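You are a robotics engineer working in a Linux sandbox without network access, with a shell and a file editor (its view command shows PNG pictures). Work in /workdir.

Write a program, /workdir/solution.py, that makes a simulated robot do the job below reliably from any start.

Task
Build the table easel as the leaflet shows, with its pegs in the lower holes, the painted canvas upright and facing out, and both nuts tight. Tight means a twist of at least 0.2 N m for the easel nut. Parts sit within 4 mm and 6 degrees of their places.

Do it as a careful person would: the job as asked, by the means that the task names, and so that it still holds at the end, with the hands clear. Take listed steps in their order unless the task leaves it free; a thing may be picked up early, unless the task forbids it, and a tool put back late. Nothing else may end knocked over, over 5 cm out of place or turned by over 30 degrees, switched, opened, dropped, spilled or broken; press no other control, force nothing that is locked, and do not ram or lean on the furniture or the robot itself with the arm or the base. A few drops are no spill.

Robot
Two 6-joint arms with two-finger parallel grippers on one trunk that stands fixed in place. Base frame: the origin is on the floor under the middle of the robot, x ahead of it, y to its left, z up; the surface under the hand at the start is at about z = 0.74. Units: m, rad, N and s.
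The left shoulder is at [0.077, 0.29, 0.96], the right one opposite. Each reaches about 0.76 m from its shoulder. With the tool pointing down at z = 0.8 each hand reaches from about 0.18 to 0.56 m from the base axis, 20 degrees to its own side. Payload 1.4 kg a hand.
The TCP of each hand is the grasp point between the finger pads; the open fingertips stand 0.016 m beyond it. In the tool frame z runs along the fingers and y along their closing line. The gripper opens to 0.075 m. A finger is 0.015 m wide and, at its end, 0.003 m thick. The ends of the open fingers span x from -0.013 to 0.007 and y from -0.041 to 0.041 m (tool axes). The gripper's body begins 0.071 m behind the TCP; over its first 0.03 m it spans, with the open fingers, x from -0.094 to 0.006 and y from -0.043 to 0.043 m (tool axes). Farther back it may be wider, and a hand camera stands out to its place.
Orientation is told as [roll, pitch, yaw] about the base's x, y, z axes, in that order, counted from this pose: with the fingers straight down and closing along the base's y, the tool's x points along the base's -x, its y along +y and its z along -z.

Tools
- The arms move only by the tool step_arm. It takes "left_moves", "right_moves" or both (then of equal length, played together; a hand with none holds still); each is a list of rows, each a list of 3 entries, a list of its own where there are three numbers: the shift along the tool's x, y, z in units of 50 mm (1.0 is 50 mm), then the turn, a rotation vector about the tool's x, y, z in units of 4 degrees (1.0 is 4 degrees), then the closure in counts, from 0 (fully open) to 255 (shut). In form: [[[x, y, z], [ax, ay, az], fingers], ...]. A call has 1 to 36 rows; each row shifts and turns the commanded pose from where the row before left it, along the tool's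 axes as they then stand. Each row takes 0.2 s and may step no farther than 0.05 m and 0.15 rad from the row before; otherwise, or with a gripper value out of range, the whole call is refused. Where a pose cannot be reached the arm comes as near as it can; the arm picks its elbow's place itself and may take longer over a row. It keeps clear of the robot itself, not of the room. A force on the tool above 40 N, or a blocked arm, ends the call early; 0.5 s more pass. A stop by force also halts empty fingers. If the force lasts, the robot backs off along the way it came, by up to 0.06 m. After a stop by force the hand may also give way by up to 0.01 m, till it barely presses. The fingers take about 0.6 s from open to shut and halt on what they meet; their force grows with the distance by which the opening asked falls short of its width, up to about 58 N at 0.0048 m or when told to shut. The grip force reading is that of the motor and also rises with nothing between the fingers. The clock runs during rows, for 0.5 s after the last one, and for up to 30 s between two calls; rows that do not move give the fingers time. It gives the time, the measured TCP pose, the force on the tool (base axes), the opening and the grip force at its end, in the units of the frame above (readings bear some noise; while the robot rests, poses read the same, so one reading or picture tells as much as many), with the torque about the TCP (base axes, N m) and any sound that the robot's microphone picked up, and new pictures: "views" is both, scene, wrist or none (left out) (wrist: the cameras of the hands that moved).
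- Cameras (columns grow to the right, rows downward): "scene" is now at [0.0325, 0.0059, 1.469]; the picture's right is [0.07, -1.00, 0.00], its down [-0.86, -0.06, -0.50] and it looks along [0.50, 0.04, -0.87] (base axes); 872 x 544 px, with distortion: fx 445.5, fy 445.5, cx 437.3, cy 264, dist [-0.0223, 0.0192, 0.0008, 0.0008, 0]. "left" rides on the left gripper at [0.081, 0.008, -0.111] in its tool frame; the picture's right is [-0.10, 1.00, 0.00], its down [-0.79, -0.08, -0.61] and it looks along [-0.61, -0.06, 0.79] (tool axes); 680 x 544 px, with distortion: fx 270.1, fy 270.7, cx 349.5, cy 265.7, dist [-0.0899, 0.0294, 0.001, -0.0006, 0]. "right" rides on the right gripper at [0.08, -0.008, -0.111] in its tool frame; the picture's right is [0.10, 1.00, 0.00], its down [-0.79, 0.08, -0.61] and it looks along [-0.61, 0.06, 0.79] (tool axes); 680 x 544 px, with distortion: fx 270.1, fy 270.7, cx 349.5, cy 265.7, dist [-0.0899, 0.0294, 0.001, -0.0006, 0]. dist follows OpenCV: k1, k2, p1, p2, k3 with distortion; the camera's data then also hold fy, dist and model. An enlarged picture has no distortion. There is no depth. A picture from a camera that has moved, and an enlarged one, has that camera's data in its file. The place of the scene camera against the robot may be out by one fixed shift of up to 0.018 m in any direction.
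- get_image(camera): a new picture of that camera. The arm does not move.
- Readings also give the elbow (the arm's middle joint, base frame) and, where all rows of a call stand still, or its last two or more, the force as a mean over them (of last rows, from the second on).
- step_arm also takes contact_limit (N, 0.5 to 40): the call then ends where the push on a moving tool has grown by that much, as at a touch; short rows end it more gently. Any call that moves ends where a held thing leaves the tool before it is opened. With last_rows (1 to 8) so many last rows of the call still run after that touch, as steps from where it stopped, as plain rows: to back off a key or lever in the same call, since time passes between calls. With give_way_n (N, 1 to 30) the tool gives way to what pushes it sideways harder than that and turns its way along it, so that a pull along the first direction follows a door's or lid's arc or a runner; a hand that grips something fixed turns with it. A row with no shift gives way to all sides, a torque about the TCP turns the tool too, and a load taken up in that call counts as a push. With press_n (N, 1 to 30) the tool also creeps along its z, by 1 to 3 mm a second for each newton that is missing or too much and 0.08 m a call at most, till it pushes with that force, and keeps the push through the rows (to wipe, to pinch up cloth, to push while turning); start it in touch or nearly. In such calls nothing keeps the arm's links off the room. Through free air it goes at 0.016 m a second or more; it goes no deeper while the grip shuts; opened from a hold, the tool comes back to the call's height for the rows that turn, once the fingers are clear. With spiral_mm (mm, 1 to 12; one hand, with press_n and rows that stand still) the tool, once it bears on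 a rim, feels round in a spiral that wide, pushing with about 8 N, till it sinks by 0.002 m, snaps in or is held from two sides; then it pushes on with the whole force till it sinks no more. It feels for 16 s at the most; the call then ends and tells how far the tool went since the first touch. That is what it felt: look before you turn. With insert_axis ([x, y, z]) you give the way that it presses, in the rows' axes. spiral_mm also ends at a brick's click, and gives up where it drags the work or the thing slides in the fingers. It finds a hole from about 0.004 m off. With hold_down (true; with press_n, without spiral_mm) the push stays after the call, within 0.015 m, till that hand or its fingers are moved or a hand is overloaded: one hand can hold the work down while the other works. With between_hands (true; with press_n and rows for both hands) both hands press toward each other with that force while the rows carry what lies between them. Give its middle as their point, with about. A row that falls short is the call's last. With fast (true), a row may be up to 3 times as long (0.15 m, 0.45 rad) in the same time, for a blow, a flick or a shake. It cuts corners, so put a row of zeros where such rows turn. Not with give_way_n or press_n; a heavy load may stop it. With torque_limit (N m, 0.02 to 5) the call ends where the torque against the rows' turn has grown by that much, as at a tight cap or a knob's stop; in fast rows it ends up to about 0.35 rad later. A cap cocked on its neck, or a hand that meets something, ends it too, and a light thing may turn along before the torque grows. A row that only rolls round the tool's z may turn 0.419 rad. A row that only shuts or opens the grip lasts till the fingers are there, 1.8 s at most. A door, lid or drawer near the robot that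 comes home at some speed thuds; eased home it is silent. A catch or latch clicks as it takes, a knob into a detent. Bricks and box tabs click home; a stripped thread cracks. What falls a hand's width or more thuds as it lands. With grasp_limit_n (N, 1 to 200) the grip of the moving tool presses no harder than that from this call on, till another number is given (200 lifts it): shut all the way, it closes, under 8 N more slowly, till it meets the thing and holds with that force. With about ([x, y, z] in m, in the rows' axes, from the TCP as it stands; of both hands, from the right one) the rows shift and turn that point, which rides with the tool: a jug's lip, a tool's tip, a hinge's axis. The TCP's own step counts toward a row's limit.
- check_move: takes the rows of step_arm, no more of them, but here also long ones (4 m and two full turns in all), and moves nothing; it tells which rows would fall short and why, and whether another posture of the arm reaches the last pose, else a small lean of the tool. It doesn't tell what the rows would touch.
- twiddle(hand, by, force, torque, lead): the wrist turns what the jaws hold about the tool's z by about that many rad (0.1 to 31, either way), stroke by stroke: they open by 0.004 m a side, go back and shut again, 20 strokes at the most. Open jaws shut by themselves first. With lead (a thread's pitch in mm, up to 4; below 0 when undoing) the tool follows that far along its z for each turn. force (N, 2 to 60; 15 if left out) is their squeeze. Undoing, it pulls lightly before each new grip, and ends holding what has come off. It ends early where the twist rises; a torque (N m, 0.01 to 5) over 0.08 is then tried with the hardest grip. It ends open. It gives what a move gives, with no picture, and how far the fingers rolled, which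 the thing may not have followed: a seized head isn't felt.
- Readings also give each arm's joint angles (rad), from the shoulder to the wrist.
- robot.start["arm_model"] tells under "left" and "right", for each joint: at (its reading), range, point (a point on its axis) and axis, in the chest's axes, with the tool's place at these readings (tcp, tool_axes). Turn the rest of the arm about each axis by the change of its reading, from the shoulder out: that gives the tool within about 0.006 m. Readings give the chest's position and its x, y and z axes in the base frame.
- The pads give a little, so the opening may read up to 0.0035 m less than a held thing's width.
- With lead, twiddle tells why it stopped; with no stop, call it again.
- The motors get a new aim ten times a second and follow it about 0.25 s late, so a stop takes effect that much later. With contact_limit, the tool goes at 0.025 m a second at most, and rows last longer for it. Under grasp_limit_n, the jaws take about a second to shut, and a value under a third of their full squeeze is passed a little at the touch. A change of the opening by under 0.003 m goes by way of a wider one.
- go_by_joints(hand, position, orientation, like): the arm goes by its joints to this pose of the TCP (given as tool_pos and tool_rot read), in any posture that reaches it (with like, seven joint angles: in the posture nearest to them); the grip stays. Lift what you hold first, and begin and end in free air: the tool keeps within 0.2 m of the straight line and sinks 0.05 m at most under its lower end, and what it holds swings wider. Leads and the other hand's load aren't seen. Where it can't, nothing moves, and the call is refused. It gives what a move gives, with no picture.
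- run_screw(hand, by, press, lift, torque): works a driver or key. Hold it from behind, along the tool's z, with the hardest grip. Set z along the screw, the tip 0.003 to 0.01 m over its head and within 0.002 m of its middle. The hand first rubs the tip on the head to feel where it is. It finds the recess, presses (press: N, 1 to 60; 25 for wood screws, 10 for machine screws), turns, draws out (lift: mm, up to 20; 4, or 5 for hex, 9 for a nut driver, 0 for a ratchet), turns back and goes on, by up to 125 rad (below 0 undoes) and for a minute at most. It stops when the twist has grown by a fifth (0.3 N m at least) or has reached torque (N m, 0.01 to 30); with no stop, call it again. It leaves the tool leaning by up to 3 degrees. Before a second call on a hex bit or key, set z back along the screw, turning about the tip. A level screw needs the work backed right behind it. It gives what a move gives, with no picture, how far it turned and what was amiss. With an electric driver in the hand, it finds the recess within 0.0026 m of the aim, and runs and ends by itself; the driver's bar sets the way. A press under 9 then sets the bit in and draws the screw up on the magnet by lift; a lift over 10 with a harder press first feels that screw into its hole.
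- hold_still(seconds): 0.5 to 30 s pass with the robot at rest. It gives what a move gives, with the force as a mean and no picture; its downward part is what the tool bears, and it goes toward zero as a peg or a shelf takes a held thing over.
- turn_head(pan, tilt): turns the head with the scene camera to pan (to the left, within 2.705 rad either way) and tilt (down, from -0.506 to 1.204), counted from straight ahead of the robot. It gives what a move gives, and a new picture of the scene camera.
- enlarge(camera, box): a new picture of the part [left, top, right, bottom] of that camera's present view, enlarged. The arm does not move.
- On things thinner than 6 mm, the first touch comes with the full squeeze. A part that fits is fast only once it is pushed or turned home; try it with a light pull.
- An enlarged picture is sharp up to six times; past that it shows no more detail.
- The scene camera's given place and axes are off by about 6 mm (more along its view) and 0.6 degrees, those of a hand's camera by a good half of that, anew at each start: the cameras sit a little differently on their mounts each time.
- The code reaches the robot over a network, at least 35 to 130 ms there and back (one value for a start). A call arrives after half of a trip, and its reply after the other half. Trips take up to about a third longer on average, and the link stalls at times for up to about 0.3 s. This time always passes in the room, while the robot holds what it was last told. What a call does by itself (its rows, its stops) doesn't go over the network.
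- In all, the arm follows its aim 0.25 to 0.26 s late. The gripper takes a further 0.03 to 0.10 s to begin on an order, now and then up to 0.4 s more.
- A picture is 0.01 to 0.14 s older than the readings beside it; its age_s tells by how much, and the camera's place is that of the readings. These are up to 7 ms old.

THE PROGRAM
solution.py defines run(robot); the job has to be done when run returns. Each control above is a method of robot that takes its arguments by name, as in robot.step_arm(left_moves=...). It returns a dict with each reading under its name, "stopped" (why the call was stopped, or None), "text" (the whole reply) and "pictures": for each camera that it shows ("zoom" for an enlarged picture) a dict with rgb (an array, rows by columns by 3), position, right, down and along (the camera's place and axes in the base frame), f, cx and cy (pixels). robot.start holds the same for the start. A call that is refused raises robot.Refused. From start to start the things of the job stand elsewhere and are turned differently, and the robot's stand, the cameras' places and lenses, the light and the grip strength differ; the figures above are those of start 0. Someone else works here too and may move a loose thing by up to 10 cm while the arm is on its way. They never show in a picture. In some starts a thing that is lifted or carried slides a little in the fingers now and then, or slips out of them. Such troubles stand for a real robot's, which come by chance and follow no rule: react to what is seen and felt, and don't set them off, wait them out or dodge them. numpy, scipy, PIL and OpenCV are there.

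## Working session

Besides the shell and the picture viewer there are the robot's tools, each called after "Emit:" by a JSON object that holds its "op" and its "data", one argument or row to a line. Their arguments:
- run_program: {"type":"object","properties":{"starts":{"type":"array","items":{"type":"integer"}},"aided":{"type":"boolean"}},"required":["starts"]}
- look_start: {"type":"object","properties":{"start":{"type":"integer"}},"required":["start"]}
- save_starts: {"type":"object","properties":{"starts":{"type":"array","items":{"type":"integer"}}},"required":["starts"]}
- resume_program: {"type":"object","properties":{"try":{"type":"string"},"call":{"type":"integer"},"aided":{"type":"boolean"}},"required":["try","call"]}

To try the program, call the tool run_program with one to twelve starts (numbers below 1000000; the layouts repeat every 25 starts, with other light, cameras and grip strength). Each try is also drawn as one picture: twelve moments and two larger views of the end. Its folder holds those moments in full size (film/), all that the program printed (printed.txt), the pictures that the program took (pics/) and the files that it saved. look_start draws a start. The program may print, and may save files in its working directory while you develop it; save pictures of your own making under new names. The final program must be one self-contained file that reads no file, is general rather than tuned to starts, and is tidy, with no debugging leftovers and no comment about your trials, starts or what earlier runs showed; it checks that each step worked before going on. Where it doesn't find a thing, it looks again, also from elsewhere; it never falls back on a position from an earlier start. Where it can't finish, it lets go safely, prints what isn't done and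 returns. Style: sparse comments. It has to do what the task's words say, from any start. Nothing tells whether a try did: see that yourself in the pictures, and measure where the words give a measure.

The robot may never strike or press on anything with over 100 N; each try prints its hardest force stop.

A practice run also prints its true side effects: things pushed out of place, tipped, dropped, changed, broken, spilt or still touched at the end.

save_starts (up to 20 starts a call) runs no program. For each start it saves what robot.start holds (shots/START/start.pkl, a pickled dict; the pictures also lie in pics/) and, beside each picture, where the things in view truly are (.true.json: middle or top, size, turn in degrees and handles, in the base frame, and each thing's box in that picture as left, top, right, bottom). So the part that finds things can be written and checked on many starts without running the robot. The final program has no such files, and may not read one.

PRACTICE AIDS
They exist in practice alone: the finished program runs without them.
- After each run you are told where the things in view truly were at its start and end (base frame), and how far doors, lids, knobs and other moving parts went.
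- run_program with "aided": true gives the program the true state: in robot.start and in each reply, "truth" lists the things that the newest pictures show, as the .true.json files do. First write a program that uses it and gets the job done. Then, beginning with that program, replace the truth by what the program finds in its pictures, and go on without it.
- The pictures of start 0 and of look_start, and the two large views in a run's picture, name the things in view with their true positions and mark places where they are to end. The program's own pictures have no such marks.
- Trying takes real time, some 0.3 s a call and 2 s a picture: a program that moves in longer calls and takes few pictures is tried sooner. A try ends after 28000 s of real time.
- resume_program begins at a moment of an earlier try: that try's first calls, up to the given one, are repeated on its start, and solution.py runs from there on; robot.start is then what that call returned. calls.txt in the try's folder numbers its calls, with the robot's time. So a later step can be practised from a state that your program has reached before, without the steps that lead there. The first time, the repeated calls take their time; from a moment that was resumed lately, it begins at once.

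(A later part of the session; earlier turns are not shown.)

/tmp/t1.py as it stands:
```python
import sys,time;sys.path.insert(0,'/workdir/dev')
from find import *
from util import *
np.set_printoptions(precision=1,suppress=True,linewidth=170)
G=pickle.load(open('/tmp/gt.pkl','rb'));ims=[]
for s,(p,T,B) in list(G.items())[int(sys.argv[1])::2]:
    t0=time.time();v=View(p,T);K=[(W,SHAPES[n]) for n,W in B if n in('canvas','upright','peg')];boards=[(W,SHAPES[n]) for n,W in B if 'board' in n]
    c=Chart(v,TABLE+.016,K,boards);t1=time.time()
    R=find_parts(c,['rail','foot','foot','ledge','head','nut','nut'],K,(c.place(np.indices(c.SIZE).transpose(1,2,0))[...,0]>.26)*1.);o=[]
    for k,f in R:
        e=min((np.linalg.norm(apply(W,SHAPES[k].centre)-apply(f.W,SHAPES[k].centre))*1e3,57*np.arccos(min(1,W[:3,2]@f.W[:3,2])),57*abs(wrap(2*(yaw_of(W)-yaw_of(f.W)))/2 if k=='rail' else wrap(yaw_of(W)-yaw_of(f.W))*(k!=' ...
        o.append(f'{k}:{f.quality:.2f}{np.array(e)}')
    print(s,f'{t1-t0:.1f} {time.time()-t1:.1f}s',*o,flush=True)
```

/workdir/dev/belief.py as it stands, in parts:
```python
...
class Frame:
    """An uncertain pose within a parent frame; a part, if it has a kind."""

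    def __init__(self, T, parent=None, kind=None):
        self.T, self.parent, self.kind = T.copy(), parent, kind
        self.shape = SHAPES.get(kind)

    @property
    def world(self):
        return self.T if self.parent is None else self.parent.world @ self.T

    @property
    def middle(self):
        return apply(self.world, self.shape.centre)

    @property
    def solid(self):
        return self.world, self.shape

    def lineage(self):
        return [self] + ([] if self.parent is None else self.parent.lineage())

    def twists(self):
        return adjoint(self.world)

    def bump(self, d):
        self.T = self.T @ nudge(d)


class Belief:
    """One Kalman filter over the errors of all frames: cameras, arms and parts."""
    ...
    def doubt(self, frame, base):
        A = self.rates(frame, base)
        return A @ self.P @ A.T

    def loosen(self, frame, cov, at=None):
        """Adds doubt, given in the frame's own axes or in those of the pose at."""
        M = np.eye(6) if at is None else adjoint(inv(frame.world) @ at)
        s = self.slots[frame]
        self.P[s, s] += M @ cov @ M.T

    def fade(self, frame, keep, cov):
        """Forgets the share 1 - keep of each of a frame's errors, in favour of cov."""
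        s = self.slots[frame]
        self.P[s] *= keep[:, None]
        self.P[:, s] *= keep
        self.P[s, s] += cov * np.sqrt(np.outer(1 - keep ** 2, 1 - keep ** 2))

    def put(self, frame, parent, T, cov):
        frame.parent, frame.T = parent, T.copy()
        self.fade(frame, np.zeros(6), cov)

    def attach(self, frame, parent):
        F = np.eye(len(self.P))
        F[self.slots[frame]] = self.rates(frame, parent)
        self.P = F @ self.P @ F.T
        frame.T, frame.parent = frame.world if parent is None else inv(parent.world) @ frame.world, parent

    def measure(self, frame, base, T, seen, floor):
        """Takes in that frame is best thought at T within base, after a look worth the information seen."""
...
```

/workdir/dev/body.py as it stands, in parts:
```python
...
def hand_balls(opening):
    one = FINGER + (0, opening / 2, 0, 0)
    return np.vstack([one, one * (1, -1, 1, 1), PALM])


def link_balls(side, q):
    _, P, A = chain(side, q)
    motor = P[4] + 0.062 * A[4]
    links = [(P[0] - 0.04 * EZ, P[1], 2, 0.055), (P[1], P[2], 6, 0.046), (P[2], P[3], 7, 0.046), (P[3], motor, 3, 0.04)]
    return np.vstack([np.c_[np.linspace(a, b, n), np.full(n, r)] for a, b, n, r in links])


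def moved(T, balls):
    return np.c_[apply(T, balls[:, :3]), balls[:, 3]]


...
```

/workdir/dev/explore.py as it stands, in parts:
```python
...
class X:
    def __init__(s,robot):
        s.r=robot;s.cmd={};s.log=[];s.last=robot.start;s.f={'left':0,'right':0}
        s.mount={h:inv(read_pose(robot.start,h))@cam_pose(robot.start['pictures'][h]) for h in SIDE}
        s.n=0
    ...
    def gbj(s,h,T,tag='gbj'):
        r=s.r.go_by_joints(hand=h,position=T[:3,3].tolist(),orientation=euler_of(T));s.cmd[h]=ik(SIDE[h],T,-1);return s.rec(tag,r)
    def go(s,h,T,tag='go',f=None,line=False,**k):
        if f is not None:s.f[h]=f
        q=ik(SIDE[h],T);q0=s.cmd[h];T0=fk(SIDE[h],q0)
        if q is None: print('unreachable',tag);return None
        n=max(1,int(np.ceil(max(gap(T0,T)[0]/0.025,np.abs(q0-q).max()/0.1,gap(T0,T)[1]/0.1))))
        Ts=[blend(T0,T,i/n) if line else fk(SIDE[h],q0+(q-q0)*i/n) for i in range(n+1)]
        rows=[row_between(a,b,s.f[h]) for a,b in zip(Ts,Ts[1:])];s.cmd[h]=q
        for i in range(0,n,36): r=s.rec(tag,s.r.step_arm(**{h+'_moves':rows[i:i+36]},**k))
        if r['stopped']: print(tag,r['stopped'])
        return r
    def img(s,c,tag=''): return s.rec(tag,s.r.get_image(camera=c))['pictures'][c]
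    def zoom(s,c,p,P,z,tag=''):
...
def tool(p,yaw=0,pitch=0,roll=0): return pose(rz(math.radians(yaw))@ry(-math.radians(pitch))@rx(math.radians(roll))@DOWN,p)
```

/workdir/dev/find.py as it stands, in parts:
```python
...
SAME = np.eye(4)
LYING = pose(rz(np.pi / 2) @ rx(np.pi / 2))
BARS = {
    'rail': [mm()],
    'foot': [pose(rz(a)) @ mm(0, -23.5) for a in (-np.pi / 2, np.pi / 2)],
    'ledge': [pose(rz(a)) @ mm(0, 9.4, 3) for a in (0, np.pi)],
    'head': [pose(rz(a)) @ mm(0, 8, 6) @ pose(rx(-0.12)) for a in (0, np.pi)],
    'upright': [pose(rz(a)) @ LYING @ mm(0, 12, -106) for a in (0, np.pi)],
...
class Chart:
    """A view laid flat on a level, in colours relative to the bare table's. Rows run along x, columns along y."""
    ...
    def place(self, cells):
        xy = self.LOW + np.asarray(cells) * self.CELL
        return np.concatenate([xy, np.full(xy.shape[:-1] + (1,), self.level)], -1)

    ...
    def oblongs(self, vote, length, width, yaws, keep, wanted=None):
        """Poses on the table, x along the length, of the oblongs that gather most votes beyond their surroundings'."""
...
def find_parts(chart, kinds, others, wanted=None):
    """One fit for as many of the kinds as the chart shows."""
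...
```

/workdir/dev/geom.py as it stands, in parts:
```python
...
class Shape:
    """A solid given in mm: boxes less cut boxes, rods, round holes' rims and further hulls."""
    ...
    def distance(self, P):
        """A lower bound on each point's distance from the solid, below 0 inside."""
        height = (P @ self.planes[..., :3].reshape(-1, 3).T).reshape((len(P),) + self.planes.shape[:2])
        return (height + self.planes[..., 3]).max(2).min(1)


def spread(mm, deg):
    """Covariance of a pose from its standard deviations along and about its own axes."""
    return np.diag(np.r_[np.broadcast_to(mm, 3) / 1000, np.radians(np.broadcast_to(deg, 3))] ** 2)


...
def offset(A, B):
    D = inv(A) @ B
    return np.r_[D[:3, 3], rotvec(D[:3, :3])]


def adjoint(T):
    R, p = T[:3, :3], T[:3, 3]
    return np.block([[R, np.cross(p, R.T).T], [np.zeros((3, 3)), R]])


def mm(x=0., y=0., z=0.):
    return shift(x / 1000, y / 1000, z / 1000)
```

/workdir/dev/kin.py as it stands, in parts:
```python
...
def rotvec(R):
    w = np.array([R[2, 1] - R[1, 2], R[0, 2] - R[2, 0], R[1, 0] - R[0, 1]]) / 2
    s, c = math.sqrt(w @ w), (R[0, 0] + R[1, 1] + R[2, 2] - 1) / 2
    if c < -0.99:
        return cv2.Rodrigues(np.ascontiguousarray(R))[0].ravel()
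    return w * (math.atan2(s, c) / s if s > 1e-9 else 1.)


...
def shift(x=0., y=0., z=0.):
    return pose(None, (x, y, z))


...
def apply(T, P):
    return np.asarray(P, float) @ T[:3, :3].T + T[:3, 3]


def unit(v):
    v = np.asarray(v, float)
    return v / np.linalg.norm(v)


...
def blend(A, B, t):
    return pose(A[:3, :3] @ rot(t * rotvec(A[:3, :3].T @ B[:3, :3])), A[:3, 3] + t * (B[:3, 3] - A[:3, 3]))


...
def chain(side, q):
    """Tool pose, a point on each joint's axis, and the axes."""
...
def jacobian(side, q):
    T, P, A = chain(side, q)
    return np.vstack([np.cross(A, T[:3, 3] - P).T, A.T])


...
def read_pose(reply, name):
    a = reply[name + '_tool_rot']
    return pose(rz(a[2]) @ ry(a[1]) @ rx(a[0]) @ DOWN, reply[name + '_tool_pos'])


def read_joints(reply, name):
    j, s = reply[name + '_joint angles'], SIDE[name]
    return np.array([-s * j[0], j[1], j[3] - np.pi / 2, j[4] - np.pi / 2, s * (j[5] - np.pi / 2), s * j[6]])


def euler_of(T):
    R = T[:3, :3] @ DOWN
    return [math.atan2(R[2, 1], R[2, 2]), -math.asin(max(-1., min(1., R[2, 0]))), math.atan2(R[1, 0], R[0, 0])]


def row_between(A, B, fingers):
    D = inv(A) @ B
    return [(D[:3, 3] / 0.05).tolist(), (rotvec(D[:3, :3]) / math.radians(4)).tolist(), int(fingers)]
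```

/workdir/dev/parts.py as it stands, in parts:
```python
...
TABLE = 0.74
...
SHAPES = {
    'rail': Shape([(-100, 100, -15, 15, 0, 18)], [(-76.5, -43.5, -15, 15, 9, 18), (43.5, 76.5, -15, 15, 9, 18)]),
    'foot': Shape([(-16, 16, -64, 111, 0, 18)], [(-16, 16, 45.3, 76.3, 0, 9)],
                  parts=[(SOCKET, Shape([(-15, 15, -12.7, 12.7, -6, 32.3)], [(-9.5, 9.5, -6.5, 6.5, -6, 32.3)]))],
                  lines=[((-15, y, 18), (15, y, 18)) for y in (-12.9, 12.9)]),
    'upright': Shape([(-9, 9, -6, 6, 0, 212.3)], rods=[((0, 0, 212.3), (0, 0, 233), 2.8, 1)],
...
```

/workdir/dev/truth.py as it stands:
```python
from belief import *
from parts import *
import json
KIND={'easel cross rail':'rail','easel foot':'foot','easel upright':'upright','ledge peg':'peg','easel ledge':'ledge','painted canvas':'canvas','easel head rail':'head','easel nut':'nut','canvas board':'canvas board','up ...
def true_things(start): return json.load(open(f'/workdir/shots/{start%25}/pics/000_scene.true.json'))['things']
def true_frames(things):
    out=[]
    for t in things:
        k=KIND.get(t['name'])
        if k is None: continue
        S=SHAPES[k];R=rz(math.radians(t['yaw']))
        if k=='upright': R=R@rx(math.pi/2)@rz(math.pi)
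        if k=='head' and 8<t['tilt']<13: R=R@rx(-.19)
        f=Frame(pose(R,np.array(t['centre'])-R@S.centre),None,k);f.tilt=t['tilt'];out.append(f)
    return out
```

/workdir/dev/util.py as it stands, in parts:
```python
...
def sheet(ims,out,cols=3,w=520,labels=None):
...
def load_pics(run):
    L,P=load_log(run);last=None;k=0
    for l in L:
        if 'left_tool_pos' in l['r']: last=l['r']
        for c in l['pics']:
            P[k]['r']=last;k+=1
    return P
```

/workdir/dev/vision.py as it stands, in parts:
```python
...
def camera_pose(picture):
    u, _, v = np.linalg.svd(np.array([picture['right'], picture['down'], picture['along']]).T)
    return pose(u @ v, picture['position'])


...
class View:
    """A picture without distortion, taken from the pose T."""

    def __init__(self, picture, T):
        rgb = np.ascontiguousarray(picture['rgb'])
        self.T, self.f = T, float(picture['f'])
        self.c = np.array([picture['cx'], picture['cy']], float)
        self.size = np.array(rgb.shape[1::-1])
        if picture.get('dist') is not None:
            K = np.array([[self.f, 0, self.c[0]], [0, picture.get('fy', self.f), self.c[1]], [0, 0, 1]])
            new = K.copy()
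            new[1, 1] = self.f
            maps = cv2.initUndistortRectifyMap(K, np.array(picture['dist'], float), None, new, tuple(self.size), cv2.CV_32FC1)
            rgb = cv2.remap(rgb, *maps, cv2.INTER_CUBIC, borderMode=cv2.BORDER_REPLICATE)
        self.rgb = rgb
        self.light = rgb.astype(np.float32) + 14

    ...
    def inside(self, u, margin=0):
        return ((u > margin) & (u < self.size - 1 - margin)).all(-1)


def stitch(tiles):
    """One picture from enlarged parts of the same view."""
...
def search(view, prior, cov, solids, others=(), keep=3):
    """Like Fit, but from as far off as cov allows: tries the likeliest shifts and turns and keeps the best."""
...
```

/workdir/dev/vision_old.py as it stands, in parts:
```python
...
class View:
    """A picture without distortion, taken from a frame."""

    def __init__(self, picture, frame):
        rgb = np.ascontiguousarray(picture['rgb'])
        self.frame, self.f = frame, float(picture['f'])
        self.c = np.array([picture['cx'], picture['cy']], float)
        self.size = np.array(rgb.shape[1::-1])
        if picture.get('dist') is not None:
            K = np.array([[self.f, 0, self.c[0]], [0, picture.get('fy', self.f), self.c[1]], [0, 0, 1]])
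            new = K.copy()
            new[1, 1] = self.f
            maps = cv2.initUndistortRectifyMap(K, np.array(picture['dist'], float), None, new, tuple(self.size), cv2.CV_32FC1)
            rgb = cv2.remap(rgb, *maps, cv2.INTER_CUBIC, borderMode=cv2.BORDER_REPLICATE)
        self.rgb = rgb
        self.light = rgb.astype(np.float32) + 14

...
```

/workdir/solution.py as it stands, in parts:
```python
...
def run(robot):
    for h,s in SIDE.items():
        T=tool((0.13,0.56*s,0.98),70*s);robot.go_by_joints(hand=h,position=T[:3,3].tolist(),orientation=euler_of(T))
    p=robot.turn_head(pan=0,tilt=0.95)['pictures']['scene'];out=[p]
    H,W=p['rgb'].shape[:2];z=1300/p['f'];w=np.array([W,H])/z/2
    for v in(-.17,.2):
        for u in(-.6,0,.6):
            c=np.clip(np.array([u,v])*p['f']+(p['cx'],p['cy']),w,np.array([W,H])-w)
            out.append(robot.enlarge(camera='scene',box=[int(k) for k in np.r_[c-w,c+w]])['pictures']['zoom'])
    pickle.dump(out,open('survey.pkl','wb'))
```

View /workdir/pics/s1.png

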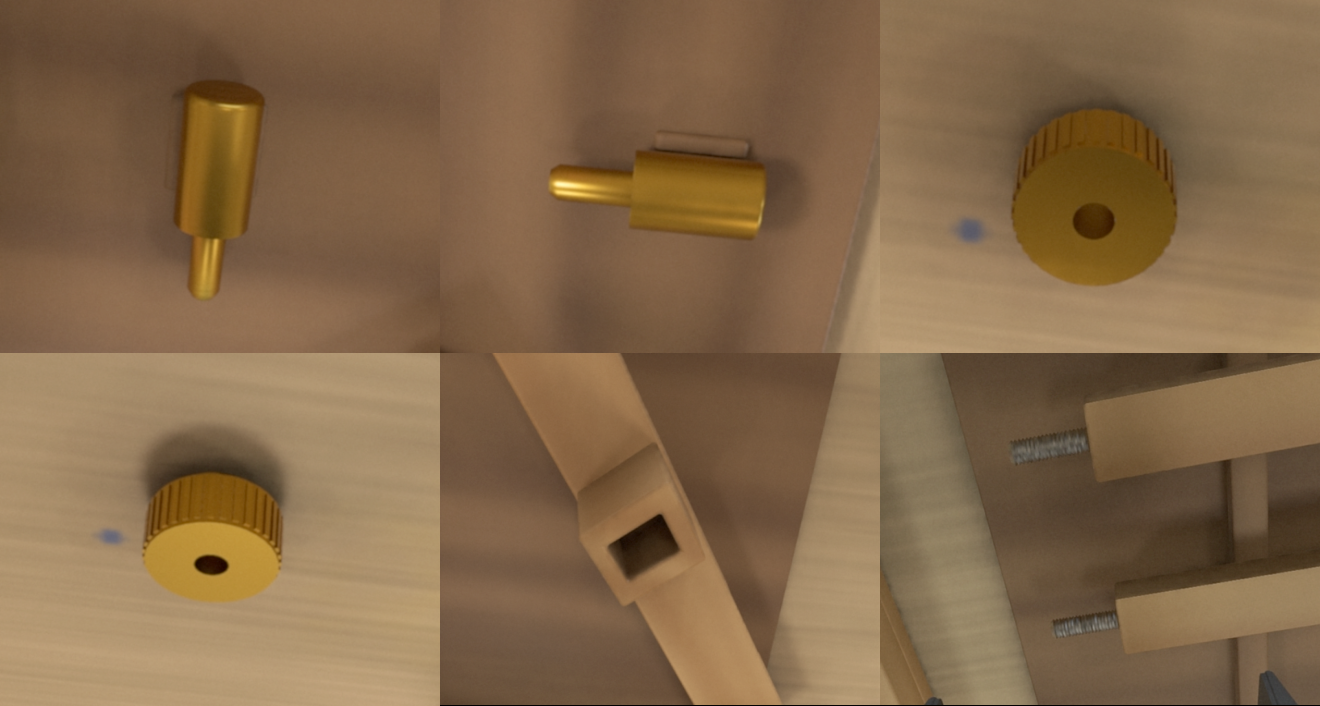

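```bash
cd /workdir
cat >> dev/body.py <<'E'


def surface_balls(shape):
    """Small balls that cover a solid's edges and faces."""
    step = max(0.004, shape.radius / 11)
    grid = np.stack(np.meshgrid(*[np.linspace(a, b, 2 + int((b - a) / step / 1.5)) for a, b in zip(shape.low, shape.high)]), -1)
    grid = grid.reshape(-1, 3)
    P = np.vstack([shape.points, shape.P, grid[np.abs(shape.distance(grid)) < 1e-4]])
    P = P[np.unique(np.round(P / step), axis=0, return_index=True)[1]]
    return np.c_[P, np.full(len(P), 0.0005)]


SKIN = {kind: surface_balls(shape) for kind, shape in SHAPES.items()}


def ball_gap(a, b, limit):
    for _ in range(2):
        low, high = (b[:, :3] - b[:, 3:]).min(0) - limit, (b[:, :3] + b[:, 3:]).max(0) + limit
        a, b = b, a[((a[:, :3] + a[:, 3:] > low) & (a[:, :3] - a[:, 3:] < high)).all(1)]
        if not len(b):
            return limit
    return min(limit, (cdist(a[:, :3], b[:, :3]) - a[:, 3:] - b[:, 3]).min())


class Balls:
    """An arm as something that hides what lies behind it."""
    halo = 0.003

    def __init__(self, balls):
        self.balls = balls

    def hides(self, P, eye, grow=0.):
        C, r = self.balls[:, :3] - eye, self.balls[:, 3] + grow
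        apart = (C * C).sum(1)
        use = apart > (r + 0.012) ** 2
        far = np.linalg.norm(P - eye, axis=1)[:, None]
        along = (P - eye) @ C[use].T / far
        t = np.clip(along, 0, far)
        return (apart[use] - 2 * t * along + t * t < r[use] ** 2).any(1)
E
sed -i '1s/.*/from parts import *\nfrom scipy.spatial.distance import cdist/' dev/body.py
cat > dev/arm.py <<'E'
from belief import *
from body import *
from vision import camera_pose

STIFFNESS = np.array([80, 80, 80, 10, 10, 10.])
FRICTION = np.array([4.0, 11.5, 8.5, 5.5, 5.5, 6.5]) / 1000
BACKLASH = np.array([2.4, 0.6, 0.2, 0.5, 1.2, 1.5]) / 1000
DROOP = np.array([0, 0.4, 0.5, 2, 1.3, 1.5]) / 1000
GIVE = np.array([0, 0.7, 0.6, 5, 7, 1]) / 1000
PLAY = np.diag((np.array([0.9, 0.7, 0.7, 1.0, 1.1, 1.5]) / 1000) ** 2)
LINK_MASS = np.triu(np.tile([1.47, 0.98, 0.47, 0.4, 0.75], (6, 1)), -1)
MASS = {'rail': 0.06, 'foot': 0.07, 'upright': 0.03, 'peg': 0.025, 'ledge': 0.075, 'canvas': 0.1, 'head': 0.06, 'nut': 0.04}
WIDEST = 0.075


class Trouble(Exception):
    pass


class Slipped(Trouble):
    pass


class JointError(Frame):
    """What the joints' true angles have beyond their readings."""

    def __init__(self, arm, parent):
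        super().__init__(np.eye(4), parent)
        self.arm, self.q = arm, np.zeros(6)

    def twists(self):
        _, P, A = chain(self.arm.side, self.arm.q)
        return adjoint(self.arm.base.T) @ np.vstack([np.cross(P, A).T, A.T])

    def bump(self, d):
        self.q = self.q + d
        self.arm.refresh()


class Arm:
    """Moves by true joint angles q; the commands make up for the readings' errors, friction and load."""

    def __init__(self, bench, name, start):
        self.bench, self.name, self.side = bench, name, SIDE[name]
        belief, shoulder = bench.belief, shift(0.06, 0.3 * self.side, 0.92)
        self.base = belief.add(Frame(shoulder @ pose(ry(-0.013)) @ inv(shoulder)), 0)
        belief.loosen(self.base, spread((13, 6, 3), (0.25, 0.35, 0.1)), shoulder)
        self.zero = belief.add(JointError(self, self.base), np.diag(np.array([0.012, 0.008, 0.008, 0.05, 0.04, 0.05]) ** 2))
        self.tool = belief.add(JointError(self, self.zero), PLAY)
        mount = inv(read_pose(start, name)) @ camera_pose(start['pictures'][name])
        self.camera = belief.add(Frame(mount, self.tool), spread((2.5, 2.5, 3.5), 0.25))
        self.held, self.fingers, self.command = None, 0, None
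        self.slack, self.lag = np.zeros(6), {1: FRICTION.copy(), -1: -FRICTION}
        self.read = read_joints(start, name)
        self.take(start)

    def take(self, reply):
        T, q = read_pose(reply, self.name), read_joints(reply, self.name)
        here = fk(self.side, q)
        weight = np.repeat([4., 0.8], 3)
        J = jacobian(self.side, q) * weight[:, None]
        miss = np.r_[T[:3, 3] - here[:3, 3], rotvec(T[:3, :3] @ here[:3, :3].T)] * weight
        q = q + np.linalg.solve(J.T @ J + np.eye(6), J.T @ miss)
        keep = np.full(6, math.exp(-np.abs(q - self.read).max() / 0.06))
        self.bench.belief.fade(self.tool, keep, PLAY)
        self.tool.q = self.tool.q * keep
        self.slack = np.clip(self.slack - (q - self.read), -BACKLASH, BACKLASH)
        self.read, self.opening = q, reply[self.name + '_gripper_width']
        self.force = np.array(reply[self.name + '_wrist_force'])
        self.refresh()

    def refresh(self):
        self.q = self.read + self.error(self.read + self.zero.q) + self.slack
        self.tool.T = fk(self.side, self.q)

    def error(self, q):
        T, P, A = chain(self.side, q)
        centres = np.array([(P[1] + P[2]) / 2, (P[2] + P[3]) / 2, P[3], P[4], apply(T, (-0.04, 0, -0.1))])
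        moment = LINK_MASS @ centres - LINK_MASS.sum(1)[:, None] * P
        torque = 9.81 * (A[:, 1] * moment[:, 0] - A[:, 0] * moment[:, 1]) + self.load(q)
        return self.zero.q + self.tool.q + GIVE * torque + DROOP * np.tanh(torque / 0.05)

    def torques(self, q, force, point):
        """The joint torques of a force at a point of the tool frame."""
        T, P, A = chain(self.side, q)
        return np.cross(A, apply(T, point) - P) @ force

    def load(self, q):
        if not self.held:
            return np.zeros(6)
        return self.torques(q, -9.81 * MASS[self.held.kind] * EZ, apply(self.held.T, self.held.shape.centre))

    @property
    def T(self):
        return self.tool.world

    def pose(self, q):
        return self.base.T @ fk(self.side, q)

    def solve(self, T, margin=0.03):
        q = ik(self.side, inv(self.base.T) @ T, margin)
        if q is not None and margin >= 0 and ((q - self.zero.q < LOW + margin) | (q - self.zero.q > HIGH - margin)).any():
            return None
        return q

    def balls(self, q=None, opening=None):
        q = self.q if q is None else q
        hand = hand_balls(self.opening if opening is None else opening)
        return np.vstack([moved(self.pose(q), hand), moved(self.base.T, link_balls(self.side, q))])

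    def send(self, commands, fingers=None, **options):
        """Plays joint commands as rows, and gives the last reply."""
        self.fingers = self.fingers if fingers is None else fingers
        poses = [fk(self.side, self.command)]
        for q in commands:
            T = fk(self.side, q)
            n = int(max(np.divide(gap(poses[-1], T), (0.048, 0.145)))) + 1
            poses += [fk(self.side, self.command + (q - self.command) * k / n) for k in range(1, n + 1)]
            self.command = q
        rows = [row_between(A, B, self.fingers) for A, B in zip(poses, poses[1:])]
        for k in range(0, len(rows), 36):
            reply = self.bench.call('step_arm', **{self.name + '_moves': rows[k:k + 36]}, **options)
            if reply['stopped']:
                self.command = None
                break
        return reply

    def anchor(self):
        """Makes the command known again, where the arm stands."""
        if self.command is None:
            self.command = np.clip(self.read, LOW + 0.01, HIGH - 0.01)
            T = fk(self.side, self.command)
            self.bench.call('go_by_joints', hand=self.name, position=T[:3, 3].tolist(), orientation=euler_of(T))

    def aims(self, path):
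        """The commands that lead through true joint angles, and the way that each joint last went."""
        commands, way, at = [], np.zeros(6), self.q
        for q in path:
            turn = np.where(np.abs(q - at) > 0.0015, np.sign(q - at), 0)
            way, at = np.where(turn != 0, turn, way), np.where(turn != 0, q, at)
            lag = np.select([way > 0, way < 0], [self.lag[1], self.lag[-1]], (self.lag[1] + self.lag[-1]) / 2)
            slack = np.where(way != 0, -way * BACKLASH, self.slack)
            commands.append(np.clip(q - self.error(q) - slack + lag - self.load(q) / STIFFNESS, LOW + 0.005, HIGH - 0.005))
        return commands, way

    def follow(self, path, free=True, fingers=None):
        self.anchor()
        before = self.read
        commands, way = self.aims(path)
        reply = self.send(commands + commands[-1:], fingers)
        self.check(reply)
        if free:
            lag = self.command - self.read + self.load(self.q) / STIFFNESS
            for sign in (1, -1):
                gain = np.where((way == sign) & (np.abs(lag - sign * FRICTION) < 0.016), 0.3, 0)
                self.lag[sign] = self.lag[sign] + gain * (lag - self.lag[sign])
            self.slack = np.where((way != 0) & (np.abs(self.read - before) > 0.02), -way * BACKLASH, self.slack)
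            self.refresh()

    def check(self, reply):
        if self.held and self.opening < self.width - 0.006:
            raise Slipped('the %s slipped out of the fingers' % self.held.kind)
        if reply['stopped']:
            raise Trouble('the %s arm was stopped: %s' % (self.name, reply['stopped']))

    def steps(self, goal, speed=0.06, start=None):
        """True joint angles along a straight line to the goal pose, one for each row."""
        start = self.T if start is None else start
        far, turn = gap(start, goal)
        n = int(max(far / (0.2 * speed), turn / 0.08)) + 1
        path = [self.solve(blend(start, goal, k / n), -1) for k in range(1, n + 1)]
        if any(q is None for q in path):
            raise Trouble('a move of the %s arm is out of reach' % self.name)
        return path

    def line(self, goal, speed=0.06, free=True):
        self.follow(self.steps(goal, speed), free)

    def settle(self, goal, mm_within, deg_within=0.8, tries=5, at=None):
        """Corrects till the point at (a pose in the tool frame) is within the limits, along its own axes, of where the goal puts it."""
        at = np.eye(4) if at is None else at
        for _ in range(tries + 1):
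            miss = offset(goal @ at, self.T @ at)
            if (np.abs(miss[:3]) * 1000 <= mm_within).all() and (np.degrees(np.abs(miss[3:])) <= deg_within).all() or _ == tries:
                return miss
            self.line(goal)

    def rest(self):
        """The command under which the arm bears on nothing."""
        return self.read + (self.lag[1] + self.lag[-1]) / 2 - self.load(self.q) / STIFFNESS

    def grip(self, opening, force=200):
        """Opens to a width, or shuts with a force if that is 0."""
        self.anchor()
        self.send([self.rest()] * 2, round(255 * (1 - min(opening, WIDEST) / WIDEST)), grasp_limit_n=force)
        for _ in range(4):
            before = self.opening
            self.anchor()
            self.send([self.command])
            if abs(self.opening - before) < 0.0004:
                break
E
cat > dev/bench.py <<'E'
from arm import *
from find import *

TRUNK = (SAME, Shape([(-200, 70, -130, 130, 700, 1600)]))


class Bench:
    """The robot, its cameras and what is known of the things on the table."""

    def __init__(self, robot):
        self.robot, self.belief = robot, Belief()
        self.things, self.fixtures, self.boards, self.head = [], [TRUNK], [], None
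        self.arms = [Arm(self, name, robot.start) for name in ('left', 'right')]
        self.lenses = {name: {k: v for k, v in p.items() if k != 'rgb'} | {'size': np.array(p['rgb'].shape[1::-1])}
                       for name, p in robot.start['pictures'].items()}

    def call(self, control, **arguments):
        reply = getattr(self.robot, control)(**arguments)
        if 'left_tool_pos' in reply:
            for arm in self.arms:
                arm.take(reply)
        return reply

    def other(self, arm):
        return self.arms[arm is self.arms[0]]

    def add(self, kind, T, cov):
        self.things.append(self.belief.add(Frame(T, None, kind), cov))
        return self.things[-1]

    def shoot(self, arm=None, at=None, zoom=1.):
        """A view from an arm's camera or the head's, enlarged around a point if there is one."""
        eye, name = (arm.camera, arm.name) if arm else (self.head, 'scene')
        if at is None:
            return View(self.call('get_image', camera=name)['pictures'][name], eye)
        x = apply(inv(eye.world), at)
        return View(self.enlarged(name, x[:2] / x[2], zoom), eye)

    def enlarged(self, name, slope, zoom):
        lens = self.lenses[name]
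        r2, half = min(slope @ slope, 1.5), lens['size'] / zoom / 2
        u = slope * (1 + lens['dist'][0] * r2 + lens['dist'][1] * r2 * r2) * lens['f'] + (lens['cx'], lens['cy'])
        u = np.clip(u, half, lens['size'] - half)
        return self.call('enlarge', camera=name, box=[int(k) for k in np.r_[u - half, u + half]])['pictures']['zoom']

    def screens(self, but=()):
        return [t.solid for t in self.things if t not in but] + [(SAME, Balls(a.balls())) for a in self.arms]

    def blur(self, view, W):
        """The error that a look leaves however well the edges fit, in the axes of the pose W."""
        far = np.linalg.norm(W[:3, 3] - view.eye)
        ray = (W[:3, 3] - view.eye) @ W[:3, :3] / far
        floor = spread(0.08 + 0.3 * far, 0.12)
        floor[:3, :3] += np.outer(ray, ray) * (0.004 * far) ** 2
        return floor

    def sight(self, view, group, least=0.72, rough=False):
        """Fits things that move together to a view and, if they are seen there, learns from it."""
        root = group[0]
        W = root.world
        M = adjoint(shift(*root.shape.centre))
        floor = M @ (self.blur(view, W @ shift(*root.shape.centre)) + rough * spread(2, 0.4)) @ M.T
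        cov = self.belief.doubt(root, view.frame) + floor
        fit = search(view, W, cov, [(inv(W) @ t.world, t.shape) for t in group], self.screens(group))
        fit.good = fit.count >= 14 and fit.quality > least and fit.cost < 22
        if fit.good:
            self.belief.measure(root, view.frame, inv(view.T) @ fit.W, fit.seen, floor)
        self.trace(view, group, fit)
        return fit

    def trace(self, view, group, fit):
        pass

    def showing(self, view, things):
        return [t for t in things if view.inside(view.project(apply(t.world, SKIN[t.kind][:, :3]))[0]).mean() > 0.2]

    def survey_view(self):
        zoom = 1300 / self.lenses['scene']['f']
        return View(stitch([self.enlarged('scene', np.array([u, v]), zoom) for v in (-0.17, 0.2) for u in (-0.6, 0, 0.6)]), self.head)

    def chart(self, view, but=()):
        screens = self.screens(list(but) + self.boards)
        return Chart(view, TABLE + 0.016, screens, [b.solid for b in self.boards])

    def survey(self):
        """Finds the boards, what lies ready on them, the table's edge and the leaflet."""
        picture = self.call('turn_head', pan=0, tilt=0.95)['pictures']['scene']
        self.head = self.belief.add(Frame(camera_pose(picture)), spread(9, 0.5))
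        view = self.survey_view()
        chart = Chart(view, TABLE + 0.006, self.screens(), [])
        X = chart.place(np.indices(Chart.SIZE).transpose(1, 2, 0))
        on_table = np.cumsum(cv2.blur(chart.bare.astype(np.float32), (301, 3)) > 0.3, 0) > 0
        for kind, side in (('upright board', 1), ('canvas board', -1)):
            vote = (chart.board + 0.6 * chart.wood) * on_table
            spots = chart.oblongs(vote, SHAPES[kind].high[0] * 2, 0.3, np.radians(np.arange(-105, -74, 2.5)), 1, X[..., 1] * side > 0.05)
            board = self.add(kind, spots[0][1], spread((9, 9, 0.1), (0.02, 0.02, 2.5)))
            if not self.sight(view, [board], 0.55, True).good:
                raise Trouble('the %s is not to be seen' % kind)
            self.boards.append(board)
        lying = pose(rz(np.pi) @ LYING[:3, :3] @ rz(np.pi)) @ mm(z=-116.5)
        ready = [('upright', 0, mm(0, y, 20) @ lying, spread((1.5, 0.3, 3), (0.2, 1, 0.5))) for y in (-125, -75)]
        ready += [('peg', 1, mm(x, -108.5, 12.5), spread((1, 2, 0.4), (1, 1, 2))) for x in (30, 85)]
        ready += [('canvas', 1, mm(0, 118, 6), spread((2, 1, 0.3), (1.5, 0.3, 0.7)))]
        for kind, k, T, cov in ready:
            thing = self.add(kind, SAME, 0)
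            self.belief.put(thing, self.boards[k], T, cov)
            self.belief.attach(thing, None)
        self.discover(view, ['rail', 'foot', 'foot', 'ledge', 'head', 'nut', 'nut'], on_table)
        for thing in list(self.things):
            self.sight(view, [thing])
        chart = Chart(view, TABLE, self.screens(), [b.solid for b in self.boards])
        rows = cv2.blur((chart.bare & (chart.light > -0.3)).astype(np.float32), (1, 9))[:, 230:530] > 0.5
        self.edge = chart.place((np.percentile(rows.argmax(0), 35), 0))[0]
        clear = (chart.bare | ~chart.shown | (chart.red > 0.03) & (chart.red < 0.22) | (chart.yellow > 0.1) & (chart.red > 0))
        tape = (chart.red < -0.3) & (chart.yellow < -0.4) & (X[..., 1] < 0)
        self.clear = cv2.medianBlur(((clear | tape) & (X[..., 0] > self.edge)).astype(np.uint8), 15) > 0
        self.table = chart
        paper = chart.shown & (chart.yellow < -0.15) & (np.abs(chart.red + 0.1) < 0.12) & (chart.light > -0.1) & (X[..., 0] > 0.6)
        paper = X[cv2.erode((paper & (np.abs(X[..., 1]) < 0.35)).astype(np.uint8), np.ones((9, 9))) > 0] * 1000
        if len(paper):
            x = np.percentile(paper[:, 0], 0.1) - 12
            self.fixtures.append((SAME, Shape([(x, x + 200, paper[:, 1].min() - 15, paper[:, 1].max() + 15, 740, 1030)])))
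        self.table.view = None

    def discover(self, view, kinds, wanted=None, lost=()):
        """Looks for parts anywhere in a view. The lost ones are moved to where they are found, others are added."""
        chart = self.chart(view, lost)
        lost, found = list(lost), []
        for kind, fit in find_parts(chart, kinds, self.screens(lost + self.boards), wanted):
            thing = next((t for t in lost if t.kind == kind), None) or self.add(kind, SAME, 0)
            lost = [t for t in lost if t is not thing]
            M = adjoint(shift(*thing.shape.centre))
            ray = unit(fit.W[:3, 3] - view.eye) @ fit.W[:3, :3]
            cov = spread(2, (5, 2, 2) if kind in BARS else 8)
            cov[:3, :3] += np.outer(ray, ray) * 0.004 ** 2
            self.belief.put(thing, None, fit.W, M @ cov @ M.T)
            self.sight(view, [thing])
            found.append(thing)
        return found

    def all(self, kind):
        return [t for t in self.things if t.kind == kind]
E
python - <<'E'
s=open('/workdir/dev/vision.py').read()
s=s.replace('"""A picture without distortion, taken from the pose T."""','"""A picture without distortion, taken from a frame."""').replace("def __init__(self, picture, T):","def __init__(self, picture, frame):").replace("self.T, self.f = T, float","self.frame, self.f = frame, float")
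s=s.replace('''    @property
    def eye(self):
        return self.T[:3, 3]

    def project(self, X):
        x = (X - self.eye) @ self.T[:3, :3]
''','''    @property
    def T(self):
        return self.frame.world

    @property
    def eye(self):
        return self.T[:3, 3]

    def project(self, X):
        x = apply(inv(self.T), X)
''')
open('/workdir/dev/vision.py','w').write(s)
E
cat > /tmp/t2.py <<'E'
import sys,time;sys.path.insert(0,'/workdir/dev')
from bench import *
from util import *
from truth import *
np.set_printoptions(precision=1,suppress=True,linewidth=170)
class R:
    def __init__(s,n):
        s.S=pickle.load(open(f'runs/011_start{n}/survey.pkl','rb'));s.start=pickle.load(open(f'shots/{n}/start.pkl','rb'));s.k=0
    def turn_head(s,**k):return dict(pictures=dict(scene=s.S[0]))
    def enlarge(s,**k):s.k+=1;return dict(pictures=dict(zoom=s.S[s.k]))
def make(n):
    b=Bench(R(n))
    for a in b.arms:a.read=ik(a.side,pose(rz(1.22*a.side)@DOWN,(.13,.56*a.side,.98)));a.refresh()
    b.survey();return b
if __name__=='__main__':
  ims=[]
  for n in(0,3,4,6,7,8,9,10,11)[int(sys.argv[1])::2]:
    t0=time.time();b=make(n);B=true_frames(true_things(n));d=np.median([min((t.middle-x.middle for x in B if x.kind==t.kind),key=np.linalg.norm) for t in b.things if any(x.kind==t.kind for x in B)],0)
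    o=[]
    for t in b.things:
        c=[x for x in B if x.kind==t.kind]
        if c:x=min(c,key=lambda x:np.linalg.norm(t.middle-x.middle));o.append(f'{t.kind[:3]}{np.linalg.norm(t.middle-x.middle-d)*1e3:.1f}/{abs(math.degrees(math.acos(t.T[2,2]))-(0 if t.kind=="peg" else x.tilt)):.0f}')
    print(n,f'{time.time()-t0:.0f}s',d*1e3,'edge %.3f'%b.edge,'leaf',b.fixtures[-1][1].low*1e3,b.fixtures[-1][1].high[1],len(b.things),*o,flush=True);ims.append(np.dstack([b.clear[::-1,::-1]*255]*3).astype(np.uint8));pickle.dump(b,open(f'/tmp/bench{n}.pkl','wb'))
  if sys.argv[1]=='0':sheet(ims[:4],'pics/s1.png',2,500)
E
export OMP_NUM_THREADS=1 OPENBLAS_NUM_THREADS=1; python /tmp/t2.py 0 & python /tmp/t2.py 1; wait
```

```text
0 8s [-10.3 -12.    0. ] edge 0.270 leaf [ 744. -161.  740.] 0.3430000000000001 14 upr1.2/0 can0.5/0 upr0.1/0 upr0.2/0 peg1.1/1 peg1.3/0 can0.6/0 led0.9/2 foo2.3/0 foo4.0/0 hea4.1/0 rai6.9/4 nut7.9/1 nut3.8/0
3 8s [ 0.5 -2.2  0.1] edge 0.280 leaf [ 782. -165.  740.] 0.33100000000000007 14 upr3.1/0 can1.4/0 upr2.9/0 upr2.8/0 peg3.3/0 peg3.5/0 can1.5/0 led4.7/2 foo0.9/1 rai1.7/1 foo1.7/0 hea2.7/0 nut7.9/1 nut2.6/2
6 8s [-9.  -5.9  0. ] edge 0.320 leaf [ 804. -349.  740.] 0.137 14 upr2.9/0 upr3.7/0 upr3.1/0 peg6.7/0 peg7.5/0 can5.2/0 rai2.6/2 led0.9/2 foo7.6/0 foo2.8/0 hea2.5/1 nut4.4/1 nut3.4/1
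4 8s [ 3.3 -7.8  0. ] edge 0.232 leaf [ 694.9 -225.   740. ] 0.30100000000000005 14 upr1.1/0 can3.3/0 upr2.4/0 upr1.5/0 peg4.8/1 peg5.5/1 can3.6/0 rai4.1/1 hea0.8/1 foo2.3/0 foo2.8/0 led2.0/2 nut5.3/1 nut8.0/1
7 8s [ 4.8  3.9 -0. ] edge 0.282 leaf [ 744. -245.  740.] 0.251 14 upr6.6/0 can1.3/0 upr6.6/0 upr6.6/0 peg1.8/0 peg2.5/0 can2.9/0 rai4.8/1 hea5.5/0 foo3.0/0 led6.6/3 foo3.7/0 nut8.0/1 nut9.3/2
8 8s [-9.1 -4.5 -0. ] edge 0.270 leaf [ 756. -305.  740.] 0.19900000000000007 14 upr5.0/0 can0.1/0 upr4.6/0 upr4.8/0 peg1.0/0 peg0.8/1 can1.0/0 led1.7/0 foo1.2/1 rai8.9/1 foo1.7/0 hea5.9/0 nut7.3/2 nut5.4/2
10 8s [-7.  -4.  -0.2] edge 0.374 leaf [ 838. -183.  740.] 0.283 13 upr0.8/0 upr0.6/0 upr0.4/0 peg1.6/0 peg2.0/0 can1.0/0 foo3.7/0 foo8.0/0 led1.1/0 hea5.1/0 nut4.8/2 nut3.7/2
9 8s [-4.9 -1.3  0. ] edge 0.326 leaf [ 788. -299.  740.] 0.18500000000000003 13 upr3.4/0 can3.9/0 upr4.2/0 upr3.7/0 peg5.3/1 peg6.0/1 can4.4/0 rai1.9/1 hea10.3/1 led3.1/3 foo2.6/0 nut5.7/1 nut7.9/1
11 10s [  8.4 -10.4  -0.6] edge 0.388 leaf [ 862. -139.  740.] 0.32100000000000006 13 upr1.2/0 upr1.2/0 upr0.6/0 peg4.1/0 peg4.3/0 can2.9/0 foo3.2/0 led2.3/2 foo2.8/0 rai7.0/1 hea2.7/1 nut3.7/2
```

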